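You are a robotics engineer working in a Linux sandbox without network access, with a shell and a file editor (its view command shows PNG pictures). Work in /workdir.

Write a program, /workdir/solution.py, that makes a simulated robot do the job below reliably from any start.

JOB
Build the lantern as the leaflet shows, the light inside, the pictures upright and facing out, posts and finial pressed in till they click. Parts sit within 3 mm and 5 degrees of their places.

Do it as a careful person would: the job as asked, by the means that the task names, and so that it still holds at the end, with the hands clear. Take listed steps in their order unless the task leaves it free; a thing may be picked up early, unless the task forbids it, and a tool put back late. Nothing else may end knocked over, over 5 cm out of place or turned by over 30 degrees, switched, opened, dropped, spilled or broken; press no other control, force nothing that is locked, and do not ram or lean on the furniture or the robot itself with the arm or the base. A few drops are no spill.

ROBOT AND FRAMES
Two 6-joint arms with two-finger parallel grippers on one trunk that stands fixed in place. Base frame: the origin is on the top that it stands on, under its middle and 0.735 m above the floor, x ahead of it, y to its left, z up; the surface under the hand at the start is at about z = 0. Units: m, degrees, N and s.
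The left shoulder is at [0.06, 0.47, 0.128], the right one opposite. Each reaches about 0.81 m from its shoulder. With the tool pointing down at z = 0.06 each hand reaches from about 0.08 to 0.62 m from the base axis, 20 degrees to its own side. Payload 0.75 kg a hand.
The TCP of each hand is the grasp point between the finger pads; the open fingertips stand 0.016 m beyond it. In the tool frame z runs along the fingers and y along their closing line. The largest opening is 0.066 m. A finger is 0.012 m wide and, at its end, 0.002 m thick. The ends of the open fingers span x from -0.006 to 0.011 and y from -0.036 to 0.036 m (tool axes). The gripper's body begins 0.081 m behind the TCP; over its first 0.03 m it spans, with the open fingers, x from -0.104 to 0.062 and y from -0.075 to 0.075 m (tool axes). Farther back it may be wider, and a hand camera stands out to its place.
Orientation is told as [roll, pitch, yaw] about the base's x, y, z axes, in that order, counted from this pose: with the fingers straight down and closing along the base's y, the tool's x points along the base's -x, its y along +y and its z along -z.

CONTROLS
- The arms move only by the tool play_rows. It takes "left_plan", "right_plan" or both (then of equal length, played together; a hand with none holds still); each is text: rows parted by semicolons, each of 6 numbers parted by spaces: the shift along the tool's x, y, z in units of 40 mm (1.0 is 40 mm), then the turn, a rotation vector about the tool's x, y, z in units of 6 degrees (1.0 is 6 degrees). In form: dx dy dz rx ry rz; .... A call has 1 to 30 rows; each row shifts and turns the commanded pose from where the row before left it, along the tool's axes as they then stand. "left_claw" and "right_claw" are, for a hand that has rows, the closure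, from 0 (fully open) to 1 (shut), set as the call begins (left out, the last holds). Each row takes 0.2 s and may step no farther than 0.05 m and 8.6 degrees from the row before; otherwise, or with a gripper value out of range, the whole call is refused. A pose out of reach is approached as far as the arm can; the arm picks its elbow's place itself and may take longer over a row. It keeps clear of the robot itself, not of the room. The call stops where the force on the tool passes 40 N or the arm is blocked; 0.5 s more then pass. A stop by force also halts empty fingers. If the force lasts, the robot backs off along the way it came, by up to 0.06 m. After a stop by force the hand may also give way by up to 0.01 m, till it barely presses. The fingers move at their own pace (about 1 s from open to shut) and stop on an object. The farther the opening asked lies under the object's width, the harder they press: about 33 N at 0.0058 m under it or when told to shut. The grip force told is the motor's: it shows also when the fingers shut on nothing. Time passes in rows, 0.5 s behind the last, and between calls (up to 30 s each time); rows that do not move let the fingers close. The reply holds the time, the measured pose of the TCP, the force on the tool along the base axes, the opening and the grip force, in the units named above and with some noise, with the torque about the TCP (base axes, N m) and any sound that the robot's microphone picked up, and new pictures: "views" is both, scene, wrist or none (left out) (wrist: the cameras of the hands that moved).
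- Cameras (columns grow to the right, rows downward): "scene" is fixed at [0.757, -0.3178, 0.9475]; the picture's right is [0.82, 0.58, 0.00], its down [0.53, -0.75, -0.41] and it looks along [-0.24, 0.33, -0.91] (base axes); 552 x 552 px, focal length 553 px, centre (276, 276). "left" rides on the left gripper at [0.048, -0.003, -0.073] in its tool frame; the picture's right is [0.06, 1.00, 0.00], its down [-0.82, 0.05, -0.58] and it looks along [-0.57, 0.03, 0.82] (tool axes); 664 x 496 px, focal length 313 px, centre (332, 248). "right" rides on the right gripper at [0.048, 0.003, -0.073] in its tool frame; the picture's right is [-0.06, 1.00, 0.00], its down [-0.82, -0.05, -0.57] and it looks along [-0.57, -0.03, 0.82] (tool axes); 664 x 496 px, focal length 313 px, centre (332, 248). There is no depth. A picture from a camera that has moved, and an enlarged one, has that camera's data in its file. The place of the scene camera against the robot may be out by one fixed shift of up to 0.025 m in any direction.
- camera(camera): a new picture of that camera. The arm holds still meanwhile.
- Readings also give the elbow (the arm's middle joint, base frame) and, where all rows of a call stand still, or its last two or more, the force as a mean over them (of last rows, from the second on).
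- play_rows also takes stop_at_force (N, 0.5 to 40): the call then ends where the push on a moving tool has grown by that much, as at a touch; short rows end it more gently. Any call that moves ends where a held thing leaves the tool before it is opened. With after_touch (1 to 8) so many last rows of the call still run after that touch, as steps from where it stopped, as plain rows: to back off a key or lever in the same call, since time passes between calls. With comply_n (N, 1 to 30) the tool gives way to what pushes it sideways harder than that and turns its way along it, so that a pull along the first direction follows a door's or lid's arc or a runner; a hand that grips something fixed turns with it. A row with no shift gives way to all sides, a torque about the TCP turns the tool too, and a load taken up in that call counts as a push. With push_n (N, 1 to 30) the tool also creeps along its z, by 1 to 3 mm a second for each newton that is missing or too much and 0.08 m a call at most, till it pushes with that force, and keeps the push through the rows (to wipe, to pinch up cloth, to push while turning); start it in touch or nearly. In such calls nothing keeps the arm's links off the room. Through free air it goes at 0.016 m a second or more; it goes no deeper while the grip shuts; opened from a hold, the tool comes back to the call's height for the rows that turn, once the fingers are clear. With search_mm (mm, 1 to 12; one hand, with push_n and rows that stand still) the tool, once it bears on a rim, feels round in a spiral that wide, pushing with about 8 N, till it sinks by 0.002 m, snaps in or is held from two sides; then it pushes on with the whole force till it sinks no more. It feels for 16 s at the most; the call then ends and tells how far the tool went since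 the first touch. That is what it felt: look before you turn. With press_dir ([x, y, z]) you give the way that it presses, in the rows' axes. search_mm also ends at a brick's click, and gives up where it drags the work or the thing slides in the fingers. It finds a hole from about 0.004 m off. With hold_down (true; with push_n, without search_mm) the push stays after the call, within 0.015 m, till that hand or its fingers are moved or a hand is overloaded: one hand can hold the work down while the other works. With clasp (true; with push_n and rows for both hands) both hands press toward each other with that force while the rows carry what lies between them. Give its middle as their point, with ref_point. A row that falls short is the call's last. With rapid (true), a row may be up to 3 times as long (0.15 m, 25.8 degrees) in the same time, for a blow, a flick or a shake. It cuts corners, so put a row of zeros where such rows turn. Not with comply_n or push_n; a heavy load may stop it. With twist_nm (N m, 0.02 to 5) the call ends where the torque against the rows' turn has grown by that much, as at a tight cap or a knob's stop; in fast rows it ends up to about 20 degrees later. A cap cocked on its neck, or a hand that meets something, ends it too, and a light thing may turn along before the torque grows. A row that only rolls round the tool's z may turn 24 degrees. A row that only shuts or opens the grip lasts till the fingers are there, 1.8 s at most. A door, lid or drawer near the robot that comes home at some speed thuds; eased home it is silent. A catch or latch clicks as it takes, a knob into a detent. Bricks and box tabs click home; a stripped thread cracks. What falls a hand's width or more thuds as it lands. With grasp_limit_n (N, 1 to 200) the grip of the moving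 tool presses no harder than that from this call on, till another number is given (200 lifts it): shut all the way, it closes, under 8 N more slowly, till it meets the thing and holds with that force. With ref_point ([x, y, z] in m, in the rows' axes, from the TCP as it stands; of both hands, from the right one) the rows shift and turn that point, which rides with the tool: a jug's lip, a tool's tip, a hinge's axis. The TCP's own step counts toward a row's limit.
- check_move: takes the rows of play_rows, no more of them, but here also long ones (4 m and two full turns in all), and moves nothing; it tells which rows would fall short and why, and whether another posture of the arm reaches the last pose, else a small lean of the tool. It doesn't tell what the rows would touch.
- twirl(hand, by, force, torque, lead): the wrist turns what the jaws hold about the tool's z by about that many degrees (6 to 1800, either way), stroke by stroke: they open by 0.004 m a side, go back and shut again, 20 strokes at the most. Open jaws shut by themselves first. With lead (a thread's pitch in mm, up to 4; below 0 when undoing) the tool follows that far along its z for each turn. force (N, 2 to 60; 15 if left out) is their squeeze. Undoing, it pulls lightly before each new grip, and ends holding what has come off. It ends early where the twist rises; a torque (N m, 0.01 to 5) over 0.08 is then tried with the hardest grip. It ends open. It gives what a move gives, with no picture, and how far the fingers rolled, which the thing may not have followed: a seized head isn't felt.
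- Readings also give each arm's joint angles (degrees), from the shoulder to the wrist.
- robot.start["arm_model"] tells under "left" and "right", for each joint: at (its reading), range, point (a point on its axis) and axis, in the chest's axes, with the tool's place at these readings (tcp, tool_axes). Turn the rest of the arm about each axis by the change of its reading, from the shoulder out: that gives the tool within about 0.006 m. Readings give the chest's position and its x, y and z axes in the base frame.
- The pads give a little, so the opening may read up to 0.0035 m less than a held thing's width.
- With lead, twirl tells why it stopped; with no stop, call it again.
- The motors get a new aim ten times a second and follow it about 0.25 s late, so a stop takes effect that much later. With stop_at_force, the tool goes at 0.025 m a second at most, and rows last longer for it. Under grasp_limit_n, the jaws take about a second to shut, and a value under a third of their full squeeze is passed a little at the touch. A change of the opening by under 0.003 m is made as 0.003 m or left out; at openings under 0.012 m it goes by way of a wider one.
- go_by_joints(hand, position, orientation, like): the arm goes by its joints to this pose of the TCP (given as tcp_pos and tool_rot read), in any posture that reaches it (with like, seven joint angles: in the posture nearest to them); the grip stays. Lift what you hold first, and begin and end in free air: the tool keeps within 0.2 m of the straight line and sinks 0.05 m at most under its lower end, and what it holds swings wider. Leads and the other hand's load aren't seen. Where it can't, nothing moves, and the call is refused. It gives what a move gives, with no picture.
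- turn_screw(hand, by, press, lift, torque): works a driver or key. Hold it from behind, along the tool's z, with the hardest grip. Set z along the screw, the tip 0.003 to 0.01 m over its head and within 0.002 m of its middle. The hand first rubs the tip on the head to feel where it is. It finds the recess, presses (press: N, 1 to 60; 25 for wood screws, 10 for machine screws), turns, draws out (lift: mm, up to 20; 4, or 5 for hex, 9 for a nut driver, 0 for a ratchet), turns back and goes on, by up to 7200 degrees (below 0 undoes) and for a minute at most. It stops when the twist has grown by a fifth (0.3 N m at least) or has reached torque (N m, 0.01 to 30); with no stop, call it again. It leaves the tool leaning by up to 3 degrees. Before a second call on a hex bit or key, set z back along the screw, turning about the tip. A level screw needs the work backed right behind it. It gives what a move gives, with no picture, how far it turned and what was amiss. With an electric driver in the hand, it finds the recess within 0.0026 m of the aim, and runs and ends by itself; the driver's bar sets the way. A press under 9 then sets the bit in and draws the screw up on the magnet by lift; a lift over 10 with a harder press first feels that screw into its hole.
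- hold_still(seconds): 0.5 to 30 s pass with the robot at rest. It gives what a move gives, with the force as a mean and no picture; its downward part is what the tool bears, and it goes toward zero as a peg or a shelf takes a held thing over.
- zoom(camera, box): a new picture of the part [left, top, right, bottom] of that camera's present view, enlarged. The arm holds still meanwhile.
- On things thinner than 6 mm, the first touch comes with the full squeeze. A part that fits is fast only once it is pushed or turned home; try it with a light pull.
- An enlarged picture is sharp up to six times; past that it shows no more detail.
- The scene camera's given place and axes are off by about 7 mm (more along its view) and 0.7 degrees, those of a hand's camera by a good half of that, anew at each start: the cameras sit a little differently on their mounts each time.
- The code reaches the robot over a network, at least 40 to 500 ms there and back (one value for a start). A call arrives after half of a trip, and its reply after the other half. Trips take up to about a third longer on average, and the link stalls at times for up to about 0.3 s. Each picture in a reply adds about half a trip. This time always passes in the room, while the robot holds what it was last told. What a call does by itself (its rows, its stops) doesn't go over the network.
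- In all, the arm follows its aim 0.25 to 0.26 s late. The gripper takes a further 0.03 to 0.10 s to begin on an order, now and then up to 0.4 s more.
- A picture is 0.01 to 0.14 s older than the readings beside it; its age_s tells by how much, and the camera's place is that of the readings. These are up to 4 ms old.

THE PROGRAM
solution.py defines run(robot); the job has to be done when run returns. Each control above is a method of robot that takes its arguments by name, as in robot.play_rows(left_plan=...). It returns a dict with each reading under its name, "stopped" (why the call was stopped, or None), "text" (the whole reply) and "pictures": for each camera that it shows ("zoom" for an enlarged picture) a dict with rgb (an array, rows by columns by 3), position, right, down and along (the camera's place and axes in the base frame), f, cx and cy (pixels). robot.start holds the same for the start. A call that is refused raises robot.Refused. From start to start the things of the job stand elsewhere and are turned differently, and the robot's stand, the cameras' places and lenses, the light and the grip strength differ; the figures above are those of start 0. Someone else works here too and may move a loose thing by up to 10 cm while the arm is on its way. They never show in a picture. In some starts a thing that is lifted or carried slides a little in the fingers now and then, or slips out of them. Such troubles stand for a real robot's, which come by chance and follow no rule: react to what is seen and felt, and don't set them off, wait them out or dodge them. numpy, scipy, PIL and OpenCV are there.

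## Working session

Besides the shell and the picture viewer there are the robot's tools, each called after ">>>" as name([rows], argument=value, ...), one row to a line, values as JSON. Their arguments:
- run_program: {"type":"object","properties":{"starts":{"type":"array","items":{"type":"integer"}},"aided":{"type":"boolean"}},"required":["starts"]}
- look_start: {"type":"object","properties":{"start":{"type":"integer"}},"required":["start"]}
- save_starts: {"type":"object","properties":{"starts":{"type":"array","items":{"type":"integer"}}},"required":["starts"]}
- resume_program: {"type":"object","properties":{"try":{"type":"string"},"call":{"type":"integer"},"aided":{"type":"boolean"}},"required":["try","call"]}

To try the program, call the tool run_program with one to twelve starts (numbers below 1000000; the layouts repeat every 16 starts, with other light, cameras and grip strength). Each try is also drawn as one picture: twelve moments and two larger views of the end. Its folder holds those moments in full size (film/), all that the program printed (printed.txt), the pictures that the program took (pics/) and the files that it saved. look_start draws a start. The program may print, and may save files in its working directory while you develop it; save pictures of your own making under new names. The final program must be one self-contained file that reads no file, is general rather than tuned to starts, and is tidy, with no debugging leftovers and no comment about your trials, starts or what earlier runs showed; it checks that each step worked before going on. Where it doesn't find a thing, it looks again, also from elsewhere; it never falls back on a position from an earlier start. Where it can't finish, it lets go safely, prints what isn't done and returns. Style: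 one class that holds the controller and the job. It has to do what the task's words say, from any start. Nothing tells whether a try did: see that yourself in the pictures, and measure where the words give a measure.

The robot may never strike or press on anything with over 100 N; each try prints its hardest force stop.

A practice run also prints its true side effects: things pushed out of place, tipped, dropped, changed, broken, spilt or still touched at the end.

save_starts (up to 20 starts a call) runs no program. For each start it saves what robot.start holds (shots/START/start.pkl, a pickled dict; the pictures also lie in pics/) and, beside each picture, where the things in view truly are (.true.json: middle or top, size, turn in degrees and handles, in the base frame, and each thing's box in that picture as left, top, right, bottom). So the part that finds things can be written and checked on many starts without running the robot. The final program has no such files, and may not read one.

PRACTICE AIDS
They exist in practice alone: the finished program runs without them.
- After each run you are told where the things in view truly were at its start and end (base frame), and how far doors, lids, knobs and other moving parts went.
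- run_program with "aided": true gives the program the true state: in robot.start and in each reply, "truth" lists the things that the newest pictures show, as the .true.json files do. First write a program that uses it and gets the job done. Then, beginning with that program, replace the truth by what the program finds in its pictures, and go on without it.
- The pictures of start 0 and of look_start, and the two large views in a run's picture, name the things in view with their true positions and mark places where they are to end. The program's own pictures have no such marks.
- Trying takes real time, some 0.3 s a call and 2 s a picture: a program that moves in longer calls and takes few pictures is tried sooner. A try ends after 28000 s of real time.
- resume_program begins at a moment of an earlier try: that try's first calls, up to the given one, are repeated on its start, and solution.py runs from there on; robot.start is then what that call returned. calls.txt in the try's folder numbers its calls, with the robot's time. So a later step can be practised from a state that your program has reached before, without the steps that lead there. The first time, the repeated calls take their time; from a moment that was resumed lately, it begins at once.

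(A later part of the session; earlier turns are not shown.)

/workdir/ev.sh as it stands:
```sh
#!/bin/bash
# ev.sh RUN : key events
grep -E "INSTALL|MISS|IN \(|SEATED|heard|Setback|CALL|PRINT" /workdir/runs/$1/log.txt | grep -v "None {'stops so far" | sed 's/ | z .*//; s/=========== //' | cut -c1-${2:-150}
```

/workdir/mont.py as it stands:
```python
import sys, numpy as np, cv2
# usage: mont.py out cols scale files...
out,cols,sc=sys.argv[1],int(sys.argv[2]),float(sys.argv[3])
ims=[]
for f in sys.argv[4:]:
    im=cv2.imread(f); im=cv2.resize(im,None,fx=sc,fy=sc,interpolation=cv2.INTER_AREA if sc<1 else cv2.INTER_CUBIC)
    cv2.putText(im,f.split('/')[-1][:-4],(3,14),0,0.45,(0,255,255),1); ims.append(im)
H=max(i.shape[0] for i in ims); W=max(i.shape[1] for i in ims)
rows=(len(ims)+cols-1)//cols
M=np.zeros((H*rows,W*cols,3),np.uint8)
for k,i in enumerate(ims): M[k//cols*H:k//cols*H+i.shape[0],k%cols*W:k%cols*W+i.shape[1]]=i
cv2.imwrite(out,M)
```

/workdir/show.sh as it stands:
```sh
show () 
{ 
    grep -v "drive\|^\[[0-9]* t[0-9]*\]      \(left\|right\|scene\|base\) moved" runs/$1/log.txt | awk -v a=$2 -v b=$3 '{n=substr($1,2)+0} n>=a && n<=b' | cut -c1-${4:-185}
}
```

>>> run_program(starts=[27,30,31,29,17,32,34,35,36,37,38,39])

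```text
start 27: the program ran to its end; ended at 1088 s after 705 calls; force stops 0; side effects: none; picture: runs/026_start27/film.png
truly, at the start (base frame, m): light puck middle [0.606, 0.1, 0.028], turned -15.0 degrees; picture panel middle [0.557, 0.108, 0.051], turned 90.0 degrees; picture panel middle [0.557, 0.21, 0.051], turned 90.0 degrees; picture panel middle [0.472, 0.108, 0.051], turned 90.0 degrees; picture panel middle [0.472, 0.21, 0.051], turned 90.0 degrees; lantern roof middle [0.388, -0.181, 0.03], turned -72.0 degrees; corner post middle [0.555, -0.145, 0.061], turned 90.0 degrees; corner post middle [0.555, -0.215, 0.061], turned 90.0 degrees; corner post middle [0.477, -0.145, 0.061], turned 90.0 degrees; corner post middle [0.477, -0.215, 0.061], turned 90.0 degrees; finial middle [0.393, 0.262, 0.02], turned -65.0 degrees; lantern base middle [0.47, -0.02, 0.02], turned 90.0 degrees; lantern kit board middle [0.47, -0.02, 0.013], turned 90.0 degrees; leaflet middle [0.165, -0.039, 0.133], turned 93.0 degrees
truly, at the end (base frame, m): picture panel middle [0.504, -0.025, 0.069], turned 89.0 degrees; lantern roof middle [0.466, -0.024, 0.128], turned -1.0 degrees; corner post middle [0.503, -0.063, 0.068], turned 89.0 degrees; corner post middle [0.427, -0.062, 0.068], turned 88.0 degrees; corner post middle [0.504, 0.013, 0.068], turned 89.0 degrees; corner post middle [0.428, 0.014, 0.068], turned 89.0 degrees; finial middle [0.466, -0.024, 0.156], turned 153.0 degrees
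Setback: the post caught on the rim.
The lantern is built.
real 1784 s, cpu 190 s

start 30: the program ran to its end; ended at 1100 s after 629 calls; force stops 0; side effects: none; picture: runs/026_start30/film.png
truly, at the start (base frame, m): light puck middle [0.399, 0.12, 0.028], turned -9.0 degrees; picture panel middle [0.557, 0.058, 0.051], turned 90.0 degrees; picture panel middle [0.557, 0.16, 0.051], turned 90.0 degrees; picture panel middle [0.472, 0.058, 0.051], turned 90.0 degrees; picture panel middle [0.472, 0.16, 0.051], turned 90.0 degrees; lantern roof middle [0.362, -0.251, 0.03], turned 1.0 degrees; corner post middle [0.555, -0.195, 0.061], turned 90.0 degrees; corner post middle [0.555, -0.265, 0.061], turned 90.0 degrees; corner post middle [0.477, -0.195, 0.061], turned 90.0 degrees; corner post middle [0.477, -0.265, 0.061], turned 90.0 degrees; finial middle [0.505, 0.242, 0.011], turned 94.0 degrees; leaflet middle [0.187, -0.071, 0.133], turned 87.0 degrees; lantern base middle [0.47, -0.07, 0.02], turned 90.0 degrees; lantern kit board middle [0.47, -0.07, 0.013], turned 90.0 degrees
truly, at the end (base frame, m): picture panel middle [0.43, -0.075, 0.069], turned -89.0 degrees; picture panel middle [0.468, -0.112, 0.069], turned 1.0 degrees; picture panel middle [0.506, -0.074, 0.069], turned 90.0 degrees; lantern roof middle [0.469, -0.074, 0.128], turned -179.0 degrees; corner post middle [0.43, -0.036, 0.068], turned 90.0 degrees; corner post middle [0.43, -0.112, 0.068], turned 91.0 degrees; corner post middle [0.506, -0.036, 0.068], turned 1.0 degrees; corner post middle [0.506, -0.112, 0.068], turned -179.0 degrees; finial middle [0.469, -0.074, 0.156], turned 145.0 degrees
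Setback: the post caught on the rim.
The lantern is built.
real 1729 s, cpu 148 s

start 31: the program ran to its end; ended at 917 s after 675 calls; force stops 1, the hardest at 40 N; side effects: none; picture: runs/026_start31/film.png
truly, at the start (base frame, m): light puck middle [0.631, -0.028, 0.024], turned -178.0 degrees; picture panel middle [0.557, 0.058, 0.051], turned 90.0 degrees; picture panel middle [0.557, 0.16, 0.051], turned 90.0 degrees; picture panel middle [0.472, 0.058, 0.051], turned 90.0 degrees; picture panel middle [0.472, 0.16, 0.051], turned 90.0 degrees; lantern roof middle [0.522, -0.352, 0.03], turned -16.0 degrees; corner post middle [0.555, -0.195, 0.061], turned 90.0 degrees; corner post middle [0.555, -0.265, 0.061], turned 90.0 degrees; corner post middle [0.477, -0.195, 0.061], turned 90.0 degrees; corner post middle [0.477, -0.265, 0.061], turned 90.0 degrees; finial middle [0.561, 0.225, 0.02], turned -155.0 degrees; leaflet middle [0.178, -0.08, 0.133], turned 95.0 degrees; lantern base middle [0.47, -0.07, 0.02], turned 90.0 degrees; lantern kit board middle [0.47, -0.07, 0.013], turned 90.0 degrees
truly, at the end (base frame, m): picture panel middle [0.463, -0.039, 0.069], turned -177.0 degrees; picture panel middle [0.502, -0.076, 0.069], turned 93.0 degrees; picture panel middle [0.466, -0.115, 0.069], turned 3.0 degrees; lantern roof middle [0.464, -0.078, 0.128], turned 93.0 degrees; corner post middle [0.504, -0.113, 0.068], turned 93.0 degrees; corner post middle [0.428, -0.117, 0.068], turned 93.0 degrees; corner post middle [0.5, -0.038, 0.068], turned 93.0 degrees; corner post middle [0.424, -0.042, 0.068], turned -88.0 degrees; finial middle [0.464, -0.078, 0.156], turned 89.0 degrees
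Setback: no grip brings the finial to its place.
The lantern is built.
real 1625 s, cpu 179 s

start 29: the program ran to its end; ended at 1011 s after 645 calls; force stops 0; side effects: none; picture: runs/026_start29/film.png
truly, at the start (base frame, m): light puck middle [0.582, -0.079, 0.028], turned -105.0 degrees; picture panel middle [0.557, 0.058, 0.051], turned 90.0 degrees; picture panel middle [0.557, 0.16, 0.051], turned 90.0 degrees; picture panel middle [0.472, 0.058, 0.051], turned 90.0 degrees; picture panel middle [0.472, 0.16, 0.051], turned 90.0 degrees; lantern roof middle [0.374, -0.223, 0.03], turned 10.0 degrees; corner post middle [0.555, -0.195, 0.061], turned 90.0 degrees; corner post middle [0.555, -0.265, 0.061], turned 90.0 degrees; corner post middle [0.477, -0.195, 0.061], turned 90.0 degrees; corner post middle [0.477, -0.265, 0.061], turned 90.0 degrees; finial middle [0.526, 0.107, 0.02], turned -78.0 degrees; leaflet middle [0.18, -0.089, 0.133], turned 91.0 degrees; lantern base middle [0.47, -0.07, 0.02], turned 90.0 degrees; lantern kit board middle [0.47, -0.07, 0.013], turned 90.0 degrees
truly, at the end (base frame, m): picture panel middle [0.469, -0.035, 0.069], turned -179.0 degrees; picture panel middle [0.469, -0.111, 0.069], turned 1.0 degrees; picture panel middle [0.507, -0.073, 0.069], turned 91.0 degrees; lantern roof middle [0.469, -0.074, 0.128], turned 91.0 degrees; corner post middle [0.43, -0.036, 0.068], turned -180.0 degrees; corner post middle [0.432, -0.112, 0.068], turned 91.0 degrees; corner post middle [0.506, -0.034, 0.068], turned 91.0 degrees; corner post middle [0.508, -0.11, 0.068], turned -179.0 degrees; finial middle [0.469, -0.074, 0.156], turned 102.0 degrees
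Setback: no grip brings the finial to its place.
The lantern is built.
real 1668 s, cpu 185 s

start 17: the program ran to its end; ended at 972 s after 712 calls; force stops 0; side effects: none; picture: runs/026_start17/film.png
truly, at the start (base frame, m): light puck middle [0.647, 0.041, 0.017], turned 152.0 degrees; picture panel middle [0.557, 0.008, 0.051], turned 90.0 degrees; picture panel middle [0.557, 0.11, 0.051], turned 90.0 degrees; picture panel middle [0.472, 0.008, 0.051], turned 90.0 degrees; picture panel middle [0.472, 0.11, 0.051], turned 90.0 degrees; lantern roof middle [0.38, -0.315, 0.03], turned 90.0 degrees; corner post middle [0.555, -0.245, 0.061], turned 90.0 degrees; corner post middle [0.555, -0.315, 0.061], turned 90.0 degrees; corner post middle [0.477, -0.245, 0.061], turned 90.0 degrees; corner post middle [0.477, -0.315, 0.061], turned 90.0 degrees; finial middle [0.431, -0.218, 0.02], turned -33.0 degrees; leaflet middle [0.186, -0.109, 0.133], turned 91.0 degrees; lantern base middle [0.47, -0.12, 0.02], turned 90.0 degrees; lantern kit board middle [0.47, -0.12, 0.013], turned 90.0 degrees
truly, at the end (base frame, m): picture panel middle [0.466, -0.158, 0.069], turned 1.0 degrees; picture panel middle [0.427, -0.121, 0.069], turned -88.0 degrees; picture panel middle [0.464, -0.082, 0.069], turned -178.0 degrees; picture panel middle [0.503, -0.119, 0.069], turned 91.0 degrees; lantern roof middle [0.464, -0.12, 0.128], turned -89.0 degrees; corner post middle [0.504, -0.157, 0.068], turned 92.0 degrees; corner post middle [0.428, -0.159, 0.068], turned 91.0 degrees; corner post middle [0.502, -0.081, 0.068], turned 91.0 degrees; corner post middle [0.426, -0.083, 0.068], turned 1.0 degrees; finial middle [0.464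, -0.12, 0.156], turned -67.0 degrees; leaflet middle [0.186, -0.109, 0.133], turned 91.0 degrees; lantern base middle [0.465, -0.12, 0.02], turned 91.0 degrees; lantern kit board middle [0.47, -0.12, 0.013], turned 90.0 degrees
Setback: the panel is not where it was.
The lantern is built.
real 1744 s, cpu 217 s

start 32: the program ran to its end; ended at 990 s after 654 calls; force stops 0; side effects: none; picture: runs/026_start32/film.png
truly, at the start (base frame, m): light puck middle [0.58, -0.067, 0.028], turned 23.0 degrees; picture panel middle [0.557, 0.058, 0.051], turned 90.0 degrees; picture panel middle [0.557, 0.16, 0.051], turned 90.0 degrees; picture panel middle [0.472, 0.058, 0.051], turned 90.0 degrees; picture panel middle [0.472, 0.16, 0.051], turned 90.0 degrees; lantern roof middle [0.389, -0.36, 0.03], turned -33.0 degrees; corner post middle [0.555, -0.195, 0.061], turned 90.0 degrees; corner post middle [0.555, -0.265, 0.061], turned 90.0 degrees; corner post middle [0.477, -0.195, 0.061], turned 90.0 degrees; corner post middle [0.477, -0.265, 0.061], turned 90.0 degrees; finial middle [0.479, 0.244, 0.012], turned 75.0 degrees; leaflet middle [0.2, -0.1, 0.133], turned 90.0 degrees; lantern base middle [0.47, -0.07, 0.02], turned 90.0 degrees; lantern kit board middle [0.47, -0.07, 0.013], turned 90.0 degrees
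truly, at the end (base frame, m): picture panel middle [0.503, -0.069, 0.069], turned 93.0 degrees; picture panel middle [0.427, -0.073, 0.069], turned -87.0 degrees; picture panel middle [0.463, -0.033, 0.069], turned -177.0 degrees; lantern roof middle [0.465, -0.07, 0.128], turned 93.0 degrees; corner post middle [0.505, -0.107, 0.068], turned 94.0 degrees; corner post middle [0.429, -0.111, 0.068], turned 93.0 degrees; corner post middle [0.501, -0.031, 0.068], turned 93.0 degrees; corner post middle [0.425, -0.035, 0.068], turned -87.0 degrees; finial middle [0.465, -0.07, 0.156], turned 152.0 degrees; leaflet middle [0.2, -0.1, 0.133], turned 90.0 degrees
Setback: the panel is not where it was.
Setback: the panel is not where it was.
Setback: the panel is not where it was.
Setback: the panel is not where it was.
The lantern is built.
real 1666 s, cpu 169 s

start 34: the program ran to its end; ended at 779 s after 590 calls; force stops 0; side effects: none; picture: runs/026_start34/film.png
truly, at the start (base frame, m): light puck middle [0.638, -0.032, 0.023], turned -43.0 degrees; picture panel middle [0.557, 0.058, 0.051], turned 90.0 degrees; picture panel middle [0.557, 0.16, 0.051], turned 90.0 degrees; picture panel middle [0.472, 0.058, 0.051], turned 90.0 degrees; picture panel middle [0.472, 0.16, 0.051], turned 90.0 degrees; lantern roof middle [0.38, -0.265, 0.03], turned 90.0 degrees; corner post middle [0.555, -0.195, 0.061], turned 90.0 degrees; corner post middle [0.555, -0.265, 0.061], turned 90.0 degrees; corner post middle [0.477, -0.195, 0.061], turned 90.0 degrees; corner post middle [0.477, -0.265, 0.061], turned 90.0 degrees; finial middle [0.337, 0.089, 0.02], turned -74.0 degrees; leaflet middle [0.166, -0.08, 0.133], turned 92.0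 degrees; lantern base middle [0.47, -0.07, 0.02], turned 90.0 degrees; lantern kit board middle [0.47, -0.07, 0.013], turned 90.0 degrees
truly, at the end (base frame, m): picture panel middle [0.504, -0.074, 0.069], turned 90.0 degrees; picture panel middle [0.428, -0.075, 0.069], turned -90.0 degrees; lantern roof middle [0.467, -0.075, 0.128], turned -90.0 degrees; corner post middle [0.505, -0.112, 0.068], turned 90.0 degrees; corner post middle [0.429, -0.113, 0.068], turned 90.0 degrees; corner post middle [0.504, -0.036, 0.068], turned 90.0 degrees; corner post middle [0.428, -0.037, 0.068], turned -90.0 degrees; finial middle [0.467, -0.075, 0.156], turned 170.0 degrees
Setback: the roof caught on the rim.
The lantern is built.
real 1394 s, cpu 152 s

start 35: the program ran to its end; ended at 1082 s after 692 calls; force stops 1, the hardest at 48 N; side effects: none; picture: runs/026_start35/film.png
truly, at the start (base frame, m): light puck middle [0.592, -0.068, 0.028], turned 162.0 degrees; picture panel middle [0.557, 0.058, 0.051], turned 90.0 degrees; picture panel middle [0.557, 0.16, 0.051], turned 90.0 degrees; picture panel middle [0.472, 0.058, 0.051], turned 90.0 degrees; picture panel middle [0.472, 0.16, 0.051], turned 90.0 degrees; lantern roof middle [0.498, -0.361, 0.03], turned -155.0 degrees; corner post middle [0.555, -0.195, 0.061], turned 90.0 degrees; corner post middle [0.555, -0.265, 0.061], turned 90.0 degrees; corner post middle [0.477, -0.195, 0.061], turned 90.0 degrees; corner post middle [0.477, -0.265, 0.061], turned 90.0 degrees; finial middle [0.393, 0.225, 0.02], turned 132.0 degrees; leaflet middle [0.174, -0.084, 0.133], turned 88.0 degrees; lantern base middle [0.47, -0.07, 0.02], turned 90.0 degrees; lantern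 kit board middle [0.47, -0.07, 0.013], turned 90.0 degrees
truly, at the end (base frame, m): picture panel middle [0.463, -0.034, 0.069], turned 179.0 degrees; picture panel middle [0.501, -0.073, 0.069], turned 89.0 degrees; picture panel middle [0.462, -0.11, 0.069], turned -1.0 degrees; lantern roof middle [0.462, -0.073, 0.128], turned -91.0 degrees; corner post middle [0.425, -0.034, 0.068], turned 179.0 degrees; corner post middle [0.424, -0.11, 0.068], turned 90.0 degrees; corner post middle [0.501, -0.035, 0.068], turned 90.0 degrees; corner post middle [0.5, -0.111, 0.068], turned 89.0 degrees; finial middle [0.462, -0.073, 0.157], turned 95.0 degrees
Setback: the base is not where it was.
Setback: the panel is not where it was.
The lantern is built.
real 1760 s, cpu 192 s

start 36: the program ran to its end; ended at 1448 s after 936 calls; force stops 0; side effects: none; picture: runs/026_start36/film.png
truly, at the start (base frame, m): light puck middle [0.595, 0.002, 0.028], turned -98.0 degrees; picture panel middle [0.557, 0.108, 0.051], turned 90.0 degrees; picture panel middle [0.557, 0.21, 0.051], turned 90.0 degrees; picture panel middle [0.472, 0.108, 0.051], turned 90.0 degrees; picture panel middle [0.472, 0.21, 0.051], turned 90.0 degrees; lantern roof middle [0.452, -0.312, 0.03], turned -33.0 degrees; corner post middle [0.555, -0.145, 0.061], turned 90.0 degrees; corner post middle [0.555, -0.215, 0.061], turned 90.0 degrees; corner post middle [0.477, -0.145, 0.061], turned 90.0 degrees; corner post middle [0.477, -0.215, 0.061], turned 90.0 degrees; finial middle [0.39, -0.06, 0.02], turned -25.0 degrees; leaflet middle [0.194, -0.047, 0.133], turned 86.0 degrees; lantern base middle [0.47, -0.02, 0.02], turned 90.0 degrees; lantern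 kit board middle [0.47, -0.02, 0.013], turned 90.0 degrees
truly, at the end (base frame, m): picture panel middle [0.471, 0.025, 0.069], turned -180.0 degrees; picture panel middle [0.509, -0.013, 0.069], turned 90.0 degrees; picture panel middle [0.433, -0.013, 0.069], turned -90.0 degrees; lantern roof middle [0.471, -0.014, 0.128], turned 90.0 degrees; corner post middle [0.509, -0.051, 0.068], turned 90.0 degrees; corner post middle [0.433, -0.051, 0.068], turned 90.0 degrees; corner post middle [0.509, 0.025, 0.068], turned 89.0 degrees; corner post middle [0.433, 0.025, 0.068], turned 91.0 degrees; finial middle [0.471, -0.014, 0.156], turned -131.0 degrees
Setback: the post caught on the rim.
Setback: the post caught on the rim.
Setback: the post caught on the rim.
Setback: the post caught on the rim.
Setback: the post caught on the rim.
Setback: the post caught on the rim.
Setback: the post caught on the rim.
Setback: the panel is not where it was.
Setback: the panel is not where it was.
The lantern is built.
real 2472 s, cpu 290 s

start 37: the program ran to its end; ended at 786 s after 624 calls; force stops 0; side effects: none; picture: runs/026_start37/film.png
truly, at the start (base frame, m): light puck middle [0.333, -0.216, 0.028], turned -173.0 degrees; picture panel middle [0.557, 0.008, 0.051], turned 90.0 degrees; picture panel middle [0.557, 0.11, 0.051], turned 90.0 degrees; picture panel middle [0.472, 0.008, 0.051], turned 90.0 degrees; picture panel middle [0.472, 0.11, 0.051], turned 90.0 degrees; lantern roof middle [0.38, -0.315, 0.03], turned 90.0 degrees; corner post middle [0.555, -0.245, 0.061], turned 90.0 degrees; corner post middle [0.555, -0.315, 0.061], turned 90.0 degrees; corner post middle [0.477, -0.245, 0.061], turned 90.0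 degrees; corner post middle [0.477, -0.315, 0.061], turned 90.0 degrees; finial middle [0.322, 0.038, 0.02], turned 127.0 degrees; leaflet middle [0.174, -0.099, 0.133], turned 89.0 degrees; lantern base middle [0.47, -0.12, 0.02], turned 90.0 degrees; lantern kit board middle [0.47, -0.12, 0.013], turned 90.0 degrees
truly, at the end (base frame, m): picture panel middle [0.464, -0.161, 0.069], turned 0.0 degrees; picture panel middle [0.464, -0.085, 0.069], turned -180.0 degrees; picture panel middle [0.502, -0.123, 0.069], turned 90.0 degrees; picture panel middle [0.426, -0.123, 0.069], turned -90.0 degrees; lantern roof middle [0.464, -0.123, 0.128], turned -90.0 degrees; corner post middle [0.502, -0.161, 0.068], turned 90.0 degrees; corner post middle [0.426, -0.161, 0.068], turned 90.0 degrees; corner post middle [0.502, -0.085, 0.068], turned 0.0 degrees; corner post middle [0.426, -0.085, 0.068], turned -91.0 degrees; finial middle [0.464, -0.123, 0.156], turned 165.0 degrees; lantern base middle [0.464, -0.123, 0.02], turned 90.0 degrees; lantern kit board middle [0.469, -0.12, 0.013], turned 90.0 degrees
The lantern is built.
real 1428 s, cpu 164 s

start 38: the program ran to its end; ended at 872 s after 591 calls; force stops 0; side effects: none; picture: runs/026_start38/film.png
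truly, at the start (base frame, m): light puck middle [0.538, -0.259, 0.028], turned -43.0 degrees; picture panel middle [0.557, 0.158, 0.051], turned 90.0 degrees; picture panel middle [0.557, 0.26, 0.051], turned 90.0 degrees; picture panel middle [0.472, 0.158, 0.051], turned 90.0 degrees; picture panel middle [0.472, 0.26, 0.051], turned 90.0 degrees; lantern roof middle [0.373, -0.098, 0.03], turned -95.0 degrees; corner post middle [0.555, -0.095, 0.061], turned 90.0 degrees; corner post middle [0.555, -0.165, 0.061], turned 90.0 degrees; corner post middle [0.477, -0.095, 0.061], turned 90.0 degrees; corner post middle [0.477, -0.165, 0.061], turned 90.0 degrees; finial middle [0.601, 0.217, 0.02], turned 65.0 degrees
truly, at the end (base frame, m): picture panel middle [0.501, 0.029, 0.069], turned 91.0 degrees; picture panel middle [0.462, 0.066, 0.069], turned -178.0 degrees; picture panel middle [0.464, -0.01, 0.069], turned 1.0 degrees; lantern roof middle [0.464, 0.028, 0.128], turned -179.0 degrees; corner post middle [0.424, 0.065, 0.068], turned -179.0 degrees; corner post middle [0.426, -0.011, 0.068], turned -178.0 degrees; corner post middle [0.5, 0.067, 0.068], turned 91.0 degrees; corner post middle [0.502, -0.009, 0.068], turned 92.0 degrees; finial middle [0.464, 0.028, 0.156], turned 79.0 degrees
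The lantern is built.
real 1464 s, cpu 144 s

start 39: the program ran to its end; ended at 1497 s after 967 calls; force stops 0; side effects: none; picture: runs/026_start39/film.png
truly, at the start (base frame, m): light puck middle [0.638, -0.24, 0.023], turned -171.0 degrees; picture panel middle [0.557, 0.058, 0.051], turned 90.0 degrees; picture panel middle [0.557, 0.16, 0.051], turned 90.0 degrees; picture panel middle [0.472, 0.058, 0.051], turned 90.0 degrees; picture panel middle [0.472, 0.16, 0.051], turned 90.0 degrees; lantern roof middle [0.376, -0.231, 0.03], turned 75.0 degrees; corner post middle [0.555, -0.195, 0.061], turned 90.0 degrees; corner post middle [0.555, -0.265, 0.061], turned 90.0 degrees; corner post middle [0.477, -0.195, 0.061], turned 90.0 degrees; corner post middle [0.477, -0.265, 0.061], turned 90.0 degrees; finial middle [0.462, 0.254, 0.009], turned 36.0 degrees
truly, at the end (base frame, m): picture panel middle [0.504, -0.071, 0.069], turned 92.0 degrees; picture panel middle [0.427, -0.072, 0.069], turned -89.0 degrees; picture panel middle [0.464, -0.034, 0.069], turned -178.0 degrees; lantern roof middle [0.466, -0.071, 0.128], turned -89.0 degrees; corner post middle [0.504, -0.109, 0.068], turned 92.0 degrees; corner post middle [0.429, -0.11, 0.068], turned 92.0 degrees; corner post middle [0.503, -0.033, 0.068], turned 1.0 degrees; corner post middle [0.427, -0.034, 0.068], turned -89.0 degrees; finial middle [0.466, -0.071, 0.157], turned -142.0 degrees
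Setback: the finial is not where it was.
Setback: the finial is not to be found.
Setback: the finial is not to be found.
Setback: the finial is not to be found.
Setback: the finial is not to be found.
Setback: the finial is not to be found.
Setback: the finial is not to be found.
Setback: the finial is not to be found.
Giving up: the finial could not be put in.
Not in place: finial.
real 2149 s, cpu 314 s
```

```bash
cd /workdir && ./ev.sh 026_start36 110 | awk '/INSTALL panel/{exit} {print}' | head -70
```

```text
[39 t51] INSTALL puck [-0.0 -0.0 -10.0
[63 t101]    MISS (0.6 1.0 -0.2 | 0.6 -0.2 -0.3)
[67 t106]    MISS (-0.1 -0.2 -0.2 | 0.2 -0.1 0.1)
[73 t114]    IN (0.5 -1.0 5.1 | -2.7 -2.0 -0.3)
[78 t120]    IN (0.3 -1.6 0.1 | -3.4 -2.0 -0.3)
[84 t125]    SEATED (-0.3 -0.6 -0.2 | 0.2 0.1 0.0)
[90 t125] INSTALL post [38.0 38.0 0.0
[113 t183]    MISS (0.7 1.6 1.0 | 0.4 -0.2 0.5)
[117 t188]    MISS (0.2 0.5 0.4 | -0.1 0.2 0.0)
[123 t198]    IN (-0.2 0.3 6.1 | 0.4 -0.1 -0.1)
[128 t203]    IN (-0.1 0.3 6.5 | 0.7 -0.1 -0.6)
[128 t203] PRINT Setback: the post caught on the rim.
[133 t215] INSTALL post [38.0 38.0 0.0
[144 t229]    MISS (0.6 0.8 1.4 | 0.3 -0.2 -0.1)
[148 t233]    MISS (0.5 -0.3 -0.2 | 0.1 -0.2 0.1)
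[154 t242]    IN (-0.4 1.9 6.9 | -0.6 0.3 -0.3)
[154 t242] PRINT Setback: the post caught on the rim.
[159 t251] INSTALL post [38.0 38.0 0.0
[170 t265]    MISS (-0.6 0.5 -2.5 | -0.1 -0.3 0.6)
[174 t269]    MISS (2.3 1.7 1.2 | 0.3 0.1 -0.2)
[178 t274]    MISS (-0.1 -0.6 -0.1 | -0.5 -0.0 -0.0)
[184 t282]    IN (-0.3 1.4 5.3 | -0.8 0.2 0.0)
[189 t287]    IN (-0.5 0.5 5.5 | -1.2 0.2 -0.1)
[189 t287] PRINT Setback: the post caught on the rim.
[194 t296] INSTALL post [38.0 38.0 0.0
[205 t311]    MISS (0.1 0.5 -2.4 | 0.0 -0.2 -0.1)
[209 t315]    MISS (-0.6 -0.6 -0.2 | -0.0 0.1 0.1)
[215 t324]    IN (-0.2 0.9 11.0 | 0.0 -0.1 -0.1)
[215 t324] PRINT Setback: the post caught on the rim.
[220 t334] INSTALL post [38.0 38.0 0.0
[231 t348]    MISS (-1.1 0.1 -0.8 | 0.0 -0.1 0.4)
[235 t353]    MISS (0.5 1.6 0.6 | -0.2 -0.3 -0.1)
[239 t358]    MISS (0.7 0.3 -1.3 | -0.3 -0.1 0.0)
[245 t366]    IN (-0.2 0.8 6.0 | -1.0 -0.0 0.2)
[250 t372]    IN (0.2 1.1 10.1 | -0.8 0.0 0.2)
[250 t372] PRINT Setback: the post caught on the rim.
[255 t382] INSTALL post [38.0 38.0 0.0
[266 t397]    MISS (0.2 1.5 -0.3 | 0.1 -0.2 0.1)
[270 t402]    MISS (-0.6 -0.2 -1.4 | -0.2 0.1 0.1)
[276 t411]    IN (-0.0 0.7 5.8 | -0.6 -0.3 -0.4)
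[281 t416]    IN (0.3 0.4 5.5 | -0.9 -0.1 -0.5)
[281 t416] PRINT Setback: the post caught on the rim.
[286 t425] INSTALL post [38.0 38.0 0.0
[297 t440]    MISS (-0.5 0.9 -1.2 | -0.0 0.0 0.0)
[301 t445]    MISS (-1.0 -0.3 -0.9 | 0.1 0.4 -0.0)
[305 t450]    MISS (-1.2 0.9 -0.7 | 0.1 0.1 0.1)
[309 t454]    MISS (1.2 0.1 1.9 | 0.1 -0.3 -0.1)
[315 t464]    IN (0.3 -0.2 6.6 | 0.4 -0.2 -0.7)
[320 t470]    IN (0.7 -0.1 6.3 | 0.4 -0.4 -0.7)
[320 t470] PRINT Setback: the post caught on the rim.
[325 t480] INSTALL post [38.0 38.0 0.0
[336 t496]    MISS (-0.8 -1.1 -6.5 | 0.1 0.9 1.2)
[340 t501]    MISS (1.4 0.7 1.0 | 0.4 0.1 0.3)
[344 t506]    MISS (0.9 1.1 -0.4 | 0.1 0.3 -0.1)
[348 t510]    MISS (-0.1 0.2 -3.4 | -0.1 0.3 -0.1)
[354 t519]    IN (-0.5 -0.1 3.5 | 0.5 -0.0 0.3)
[359 t524]    IN (-0.4 -0.2 1.2 | 0.7 0.6 0.4)
[360 t528] CALL play_rows None {'heard': 'snap'} []
[367 t535]    SEATED (-0.1 -0.4 -0.1 | 0.3 -0.2 0.7)
[370 t535] INSTALL post [38.0 -38.0 0.0
[395 t587]    MISS (1.0 2.0 1.0 | -0.1 -0.0 0.0)
[399 t591]    MISS (0.4 -0.2 -0.6 | -0.1 -0.1 -0.1)
[405 t599]    IN (-0.1 0.3 0.9 | -0.5 1.1 0.1)
[409 t606] CALL play_rows None {'heard': 'snap'} []
[416 t612]    SEATED (-0.1 -0.2 -0.3 | -0.2 0.1 -0.1)
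[419 t612] INSTALL post [-38.0 38.0 0.0
[445 t665]    MISS (0.2 -0.4 -1.7 | -0.1 -0.0 -0.2)
[449 t672]    MISS (0.4 0.2 0.3 | -0.1 -0.3 -0.1)
[455 t682]    IN (0.4 0.5 2.6 | -0.7 0.2 0.3)
[459 t691] CALL play_rows None {'heard': 'snap'} []
```

```bash
cd /workdir && ./ev.sh 026_start39 110 | awk '/INSTALL finial/{f=1} f' | head -14; ./ev.sh 026_start35 130 | grep -B6 -A4 -E "base is not|stopped|force"| head -50
```

```text
[562 t773] INSTALL finial [0.0 0.0 118.0
[588 t817]    MISS (-0.5 0.3 -0.4 | 0.0 0.5 -0.1)
[592 t821]    MISS (-1.1 -0.2 -1.7 | -0.0 -0.1 0.2)
[596 t825]    MISS (0.3 0.4 -0.7 | 0.1 -0.1 -0.1)
[602 t832]    IN (0.2 0.5 1.1 | -0.2 0.3 -0.3)
[616 t847]    SEATED (-0.1 0.0 1.2 | -0.2 -0.0 0.0)
[621 t867] PRINT Setback: the finial is not where it was.
[669 t954] INSTALL finial [0.0 0.0 118.0
[669 t954] PRINT Setback: the finial is not to be found.
[716 t1043] INSTALL finial [0.0 0.0 118.0
[716 t1043] PRINT Setback: the finial is not to be found.
[763 t1131] INSTALL finial [0.0 0.0 118.0
[763 t1131] PRINT Setback: the finial is not to be found.
[810 t1218] INSTALL finial [0.0 0.0 118.0
[285 t416] INSTALL panel [-38.0 0.0 0.0
[334 t508]    MISS (-0.6 -0.2 -1.1 | 0.5 0.2 0.4)
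[338 t513]    MISS (-0.1 -0.5 -1.2 | -0.4 0.2 0.2)
[342 t521]    IN (-0.5 -0.1 69.0 | -2.4 0.1 -0.0)
[350 t533]    SEATED (0.3 0.1 1.6 | 0.1 1.0 0.1)
[353 t533] INSTALL panel [-0.0 -38.0 0.0
[356 t545] PRINT Setback: the base is not where it was.
[369 t569] INSTALL panel [-0.0 -38.0 0.0
[415 t649]    MISS (0.7 -0.6 -0.0 | 0.0 -0.1 -0.2)
[419 t653]    MISS (-0.1 -0.4 0.1 | -0.1 0.0 -0.3)
[423 t660]    IN (0.1 0.2 68.7 | 2.2 -0.1 0.7)
--
[576 t900] INSTALL finial [0.0 0.0 118.0
[601 t947]    MISS (-0.7 1.0 -4.2 | -0.5 0.7 0.3)
[605 t951]    MISS (0.8 -1.5 1.1 | 0.0 -0.1 -0.1)
[609 t956]    MISS (0.4 -0.4 1.3 | 0.2 0.0 -0.5)
[615 t964]    IN (-0.1 0.3 2.1 | 0.1 -0.5 0.1)
[629 t981]    SEATED (-0.2 0.2 1.8 | -0.9 0.0 -0.0)
[645 t1017] CALL play_rows stopped in row 3 (right hand): the force on the tool passed its limit at 48 N (the readings are from af
[653 t1023]    SEATED (-0.1 -0.1 0.6 | 0.4 -0.1 -0.0)
[668 t1054] CALL play_rows None {'heard': 'snap'} []
[669 t1055] CALL play_rows None {'heard': 'pop'} []
[675 t1059]    SEATED (0.1 -0.0 0.4 | 0.4 -0.0 -0.0)
```

```bash
cd /workdir && . ./show.sh; grep -E "^\[(11[0-9]|12[0-8]) " runs/026_start36/log.txt | cut -c1-215 | sed 's/| z \([^y]*\) y [^]]*\]/| z \1]/g' | head -50
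```

```text
[110 t183]   drive right 10 rows; miss deg [ 0.09  0.08 -0.32 -0.32 -0.06  0.03] mm [0.5 0.7 0.6] q [ 37.  49.  50.  44.  58. 110.] F [1.8 1.1 4.3]
[113 t183] measure #30 left:0.77/635 right:0.81/318 scene:0.95/256 lantern 0.94/245
[113 t183]      left moved (0.1 0.0 0.1 | -0.0 0.0 -0.0) sd (0.1 0.1 0.1 | 0.0 0.0 0.0)
[113 t183]      right moved (0.1 -0.0 0.6 | 0.2 0.1 -0.1) sd (0.1 0.2 0.2 | 0.1 0.1 0.0)
[113 t183]      base moved (0.0 -0.1 0.0 | -0.0 0.0 -0.1) sd (0.1 0.1 0.1 | 0.0 0.1 0.1) sup 0.94/205 [471.4 -18.8 29.1 | z -0.01 0.00 1.00]
[113 t183]      post moved (0.2 -0.2 0.6 | 0.4 0.3 -0.2) sd (0.3 0.1 0.3 | 0.4 0.3 0.3) sup 0.76/117 [509.9 21.0 43.2 | z -0.01 -0.01 1.00]
[113 t183]    MISS (0.7 1.6 1.0 | 0.4 -0.2 0.5)
[113 t183] > land right [508.5 10.6 111.2 | z 0.02 0.76 -0.65]
[114 t188]   drive right 10 rows; miss deg [ 0.06  0.36 -0.88 -0.36  0.52  0.61] mm [0.3 0.9 0.6] q [ 37.  48.  50.  43.  59. 111.] F [2.2 2.7 4. ]
[117 t188] measure #31 left:0.77/632 right:0.80/308 scene:0.95/264 lantern 0.94/234
[117 t188]      left moved (0.0 0.0 0.0 | -0.0 0.0 -0.0) sd (0.1 0.1 0.1 | 0.0 0.0 0.0)
[117 t188]      right moved (0.2 -0.3 -0.5 | -0.0 -0.0 -0.0) sd (0.1 0.1 0.2 | 0.1 0.0 0.0)
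[117 t188]      base moved (0.0 0.1 0.0 | -0.0 0.0 0.0) sd (0.1 0.1 0.1 | 0.0 0.1 0.1) sup 0.96/196 [471.4 -18.8 29.1 | z -0.01 0.00 1.00]
[117 t188]      post moved (0.2 -0.1 -0.1 | 0.0 0.1 0.0) sd (0.3 0.1 0.3 | 0.4 0.3 0.4) sup 0.71/115 [509.4 19.9 42.6 | z -0.00 0.00 1.00]
[117 t188]    MISS (0.2 0.5 0.4 | -0.1 0.2 0.0)
[117 t188] > land right [508.6 10.7 111.0 | z 0.02 0.76 -0.65] [[508.6 10.7 109.0 | z 0.02 0.76 -0.65],[508.6 10.7 107.0 | z 0.02 0.76 -0.65],[508.6 10.7 105.0 | z 
[118 t195]   drive right 17 rows; miss deg [-0.02 -0.45 -0.24  0.32  0.23  0.25] mm [-0.   0.9  7.2] q [ 37.  48.  52.  45.  57. 109.] F [ 2.9 -0.3  8.3]
[118 t195] > press right [2]
[123 t198]    WIDE right 1 0.79
[123 t198] measure #32 left:0.76/615 right:0.77/311 scene:0.95/271 lantern 0.95/237
[123 t198]      left moved (-0.0 0.0 0.1 | -0.0 -0.0 -0.0) sd (0.1 0.1 0.1 | 0.0 0.0 0.0)
[123 t198]      right moved (0.3 -0.5 0.4 | 0.0 -0.1 0.0) sd (0.1 0.2 0.2 | 0.1 0.1 0.1)
[123 t198]      base moved (0.5 1.0 0.0 | -0.0 0.0 -0.1) sd (0.1 0.1 0.1 | 0.0 0.1 0.1) sup 0.97/199 [471.9 -17.8 29.1 | z -0.01 0.00 1.00]
[123 t198]      post moved (-0.7 0.0 0.3 | -0.1 -0.5 0.0) sd (0.4 0.2 0.4 | 0.4 0.3 0.4) sup 0.72/103 [509.5 20.6 35.3 | z -0.01 -0.00 1.00]
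[123 t198]    IN (-0.2 0.3 6.1 | 0.4 -0.1 -0.1)
[123 t198] > press right [6]
[128 t203] measure #33 left:0.75/615 right:0.78/311 scene:0.95/271 lantern 0.98/239
[128 t203]      left moved (0.0 0.0 0.0 | 0.0 -0.0 -0.0) sd (0.1 0.1 0.1 | 0.0 0.0 0.0)
[128 t203]      right moved (0.0 0.0 0.2 | 0.0 -0.0 -0.1) sd (0.1 0.1 0.2 | 0.1 0.1 0.0)
[128 t203]      base moved (0.0 0.0 0.0 | -0.0 0.0 -0.0) sd (0.1 0.1 0.1 | 0.0 0.1 0.1) sup 0.98/200 [471.9 -17.8 29.1 | z -0.00 0.00 1.00]
[128 t203]      post moved (0.1 0.1 -0.0 | -0.3 0.0 0.1) sd (0.3 0.2 0.3 | 0.4 0.3 0.4) sup 0.74/105 [509.7 20.7 35.7 | z -0.01 -0.01 1.00]
[128 t203]    IN (-0.1 0.3 6.5 | 0.7 -0.1 -0.6)
[128 t203] PRINT Setback: the post caught on the rim.
[128 t203] > recover
[128 t203] > glide right [509.0 10.8 139.8 | z 0.02 0.77 -0.64] step=0.008
```

```bash
cd /workdir && grep -E "^\[(60[2-9]|61[0-9]|62[01]) " runs/026_start39/log.txt | cut -c1-215 | sed 's/| z \([^y]*\) y [^]]*\]/| z \1]/g' | head -40; grep -E "^\[(35[3-6]) " runs/026_start35/log.txt | cut -c1-200
```

```text
[602 t832] measure #126 left:0.97/145 right:0.82/188 scene:0.81/279 lantern 0.85/227
[602 t832]      left moved (-0.1 -0.1 0.0 | -0.0 -0.1 0.1) sd (0.3 0.1 0.2 | 0.0 0.1 0.1)
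[602 t832]      right moved (-0.0 -0.1 -0.1 | -0.0 -0.0 -0.0) sd (0.2 0.1 0.1 | 0.0 0.0 0.0)
[602 t832]      base moved (0.3 -0.3 0.0 | 0.0 0.0 0.2) sd (0.1 0.1 0.1 | 0.0 0.0 0.1) sup 1.00/31 [469.8 -71.4 29.0 | z -0.00 0.00 1.00]
[602 t832]      finial moved (-0.1 0.0 -0.1 | 0.0 -0.2 0.1) sd (0.1 0.2 0.2 | 0.2 0.8 0.6) sup 0.81/79 [469.8 -71.4 148.1 | z 0.00 -0.00 1.00]
[602 t832]    IN (0.2 0.5 1.1 | -0.2 0.3 -0.3)
[602 t832] > press left range(12, 37, 4)
[610 t843] > let_go left base
[612 t845]   claw left 30.0 -> 30.5 0.2
[612 t845] > glide left [468.3 -21.1 169.4 | z 0.02 -0.94 -0.35]
[613 t847]   drive left 7 rows; miss deg [-0.08  0.08 -0.05 -0.07 -0.12  0.26] mm [-0.1 -0.7 -0.4] q [-37.  35.  74. -80.  49. -86.] F [ 12.9 -11.3  -1.9]
[616 t847] measure #127 left:0.92/203 right:0.82/195 scene:0.78/278 lantern 0.85/389
[616 t847]      left moved (-0.6 -0.0 0.5 | 0.1 -0.1 0.0) sd (0.2 0.2 0.1 | 0.0 0.1 0.1)
[616 t847]      right moved (-0.3 0.0 -0.1 | -0.0 -0.0 0.0) sd (0.3 0.2 0.2 | 0.0 0.0 0.0)
[616 t847]      base moved (-0.3 0.0 0.0 | -0.0 -0.0 0.2) sd (0.1 0.1 0.1 | 0.0 0.0 0.1) sup 0.99/37 [469.5 -71.4 29.1 | z -0.00 0.00 1.00]
[616 t847]      finial moved (0.0 0.1 1.2 | -0.0 0.2 0.0) sd (0.3 0.2 0.2 | 0.7 0.8 0.0) sup 0.80/98 [469.0 -71.2 148.3 | z -0.00 0.00 1.00]
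[616 t847]    SEATED (-0.1 0.0 1.2 | -0.2 -0.0 0.0)
[616 t847] > press_home finial
[616 t847] > reach_for right finial [2.8 -6.8 19.1 | z -0.13 0.32 -0.94]
[616 t847] > travel left [360.1 470.1 258.3 | z 0.00 0.00 -1.00]
[617 t857]   drive left 28 rows; miss deg [ 0.02  0.36 -0.64  0.15  0.22 -0.02] mm [2.  0.6 1.4] q [  1. -10.  95.  -1.  96.  -1.] F [ 8.7 -1.7  3.1]
[617 t857] > travel right [451.1 -82.2 205.0 | z 0.29 0.18 -0.94] right_claw=0.4848
[619 t867]   drive right 42 rows; miss deg [ 0.07 -0.04  0.13 -0.03 -0.1   0.53] mm [-0.5  0.3 -0.3] q [  45.   24.   62.   -1.   74. -163.] F [-10.8 -10.2  -5. ]
[621 t867] measure #128 right:0.91/297 scene:0.76/278 lantern 0.89/202
[621 t867]      right moved (-0.6 0.2 -0.1 | -0.0 -0.1 -0.0) sd (0.2 0.2 0.2 | 0.1 0.1 0.0)
[621 t867]      base moved (0.5 0.1 -0.0 | 0.0 0.0 -0.1) sd (0.1 0.1 0.1 | 0.0 0.0 0.1) sup 1.00/9 [469.9 -71.3 29.1 | z -0.00 0.00 1.00]
[621 t867]      finial moved (-2.6 -0.1 0.6 | 0.0 -0.5 0.0) sd (0.6 0.5 1.4 | 1.7 1.7 0.0) sup 0.53/23 [466.9 -71.3 148.9 | z -0.01 0.00 1.00]
[621 t867] PRINT Setback: the finial is not where it was.
[621 t867] > recover
[621 t867] > travel left [360.1 470.1 258.3 | z 0.00 0.00 -1.00]
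[353 t533] glance finial 0.94/41
[353 t533] CHECKPOINT panel 353
[353 t533] =========== INSTALL panel [-0.0 -38.0 0.0 | z 0.00 0.00 1.00 y 1.00 -0.00 0.00]
[353 t533]   plan panel right 3.1 
[353 t533] > take right panel [-0.0 -6.0 80.0 | z 0.00 0.71 -0.71 y -1.00 0.00 0.00]
[353 t533] > reach_for right panel [-0.0 -6.0 80.0 | z 0.00 0.71 -0.71 y -1.00 0.00 0.00]
[353 t533] > travel right [473.3 23.2 119.2 | z -0.01 0.71 -0.71 y -1.00 -0.00 0.01] right_claw=0.7121
[354 t545]   drive right 25 rows; miss deg [ 0.04 -0.28  0.3   0.2   0.02  0.06] mm [-1.4  0.1  1.5] q [ 40.  46.  50.  39.  63. -59.] F [-13.8 -13.3  -1.3]
[356 t545] PRINT Setback: the base is not where it was.
[356 t545] > recover
[356 t545] > travel left [359.7 470.0 257.9 | z 0.00 0.00 -1.00 y 0.00 1.00 0.00]
```

```bash
cd /workdir && python3 mont.py v/a.png 3 0.9 runs/026_start36/ov/032_* runs/026_start39/ov/128_* runs/026_start35/pics/355_*.png
```

```text
[ WARN:0@0.028] global loadsave.cpp:275 findDecoder imread_('runs/026_start35/pics/355_*.png'): can't open/read file: check file path/integrity
Traceback (most recent call last):
  File "/workdir/mont.py", line 6, in <module>
    im=cv2.imread(f); im=cv2.resize(im,None,fx=sc,fy=sc,interpolation=cv2.INTER_AREA if sc<1 else cv2.INTER_CUBIC)
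                         ~~~~~~~~~~^^^^^^^^^^^^^^^^^^^^^^^^^^^^^^^^^^^^^^^^^^^^^^^^^^^^^^^^^^^^^^^^^^^^^^^^^^^^^^^
cv2.error: OpenCV(4.12.0) /io/opencv/modules/imgproc/src/resize.cpp:4208: error: (-215:Assertion failed) !ssize.empty() in function 'resize'
```

View /workdir/v/a.png

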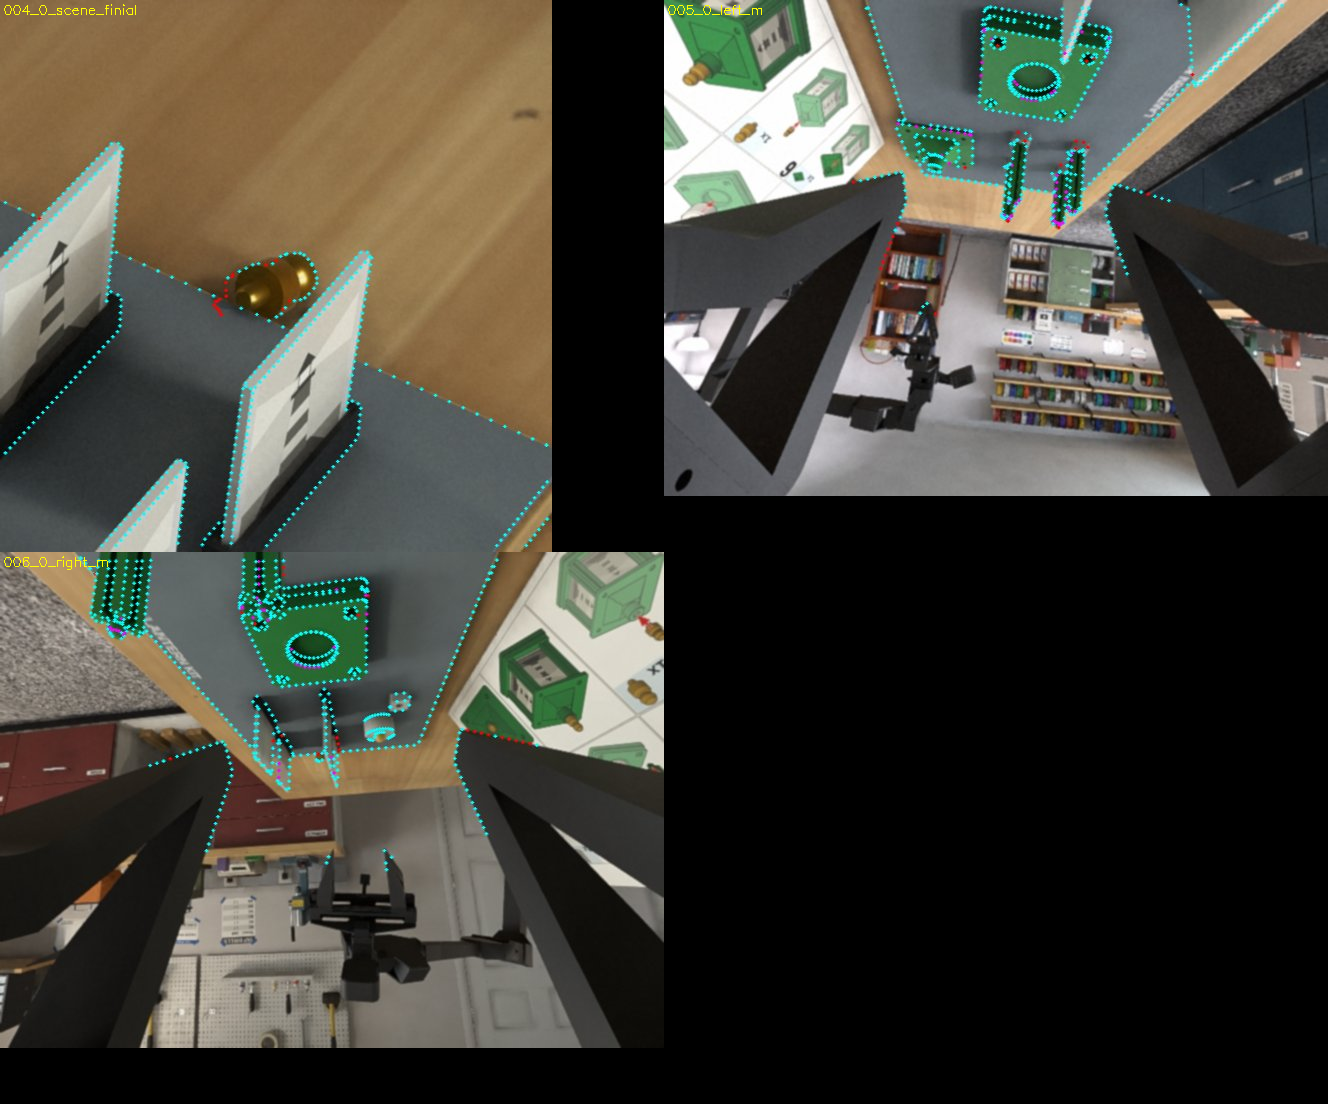

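```bash
cd /workdir && ls runs/026_start35/pics | wc -l; ls runs/026_start35/pics | tail -3;  ls runs/026_start35/pics | grep -E "^35" | tr '\n' ' '; python3 mont.py v/b.png 3 0.85 runs/026_start36/ov/032_* runs/026_start39/ov/128_* runs/026_start39/ov/127_2*
```

```text
756
745_zoom.png
746_zoom.json
746_zoom.png
350_left.json 350_left.png 351_right.json 351_right.png 352_zoom.json 352_zoom.png 359_left.json 359_left.png 
```

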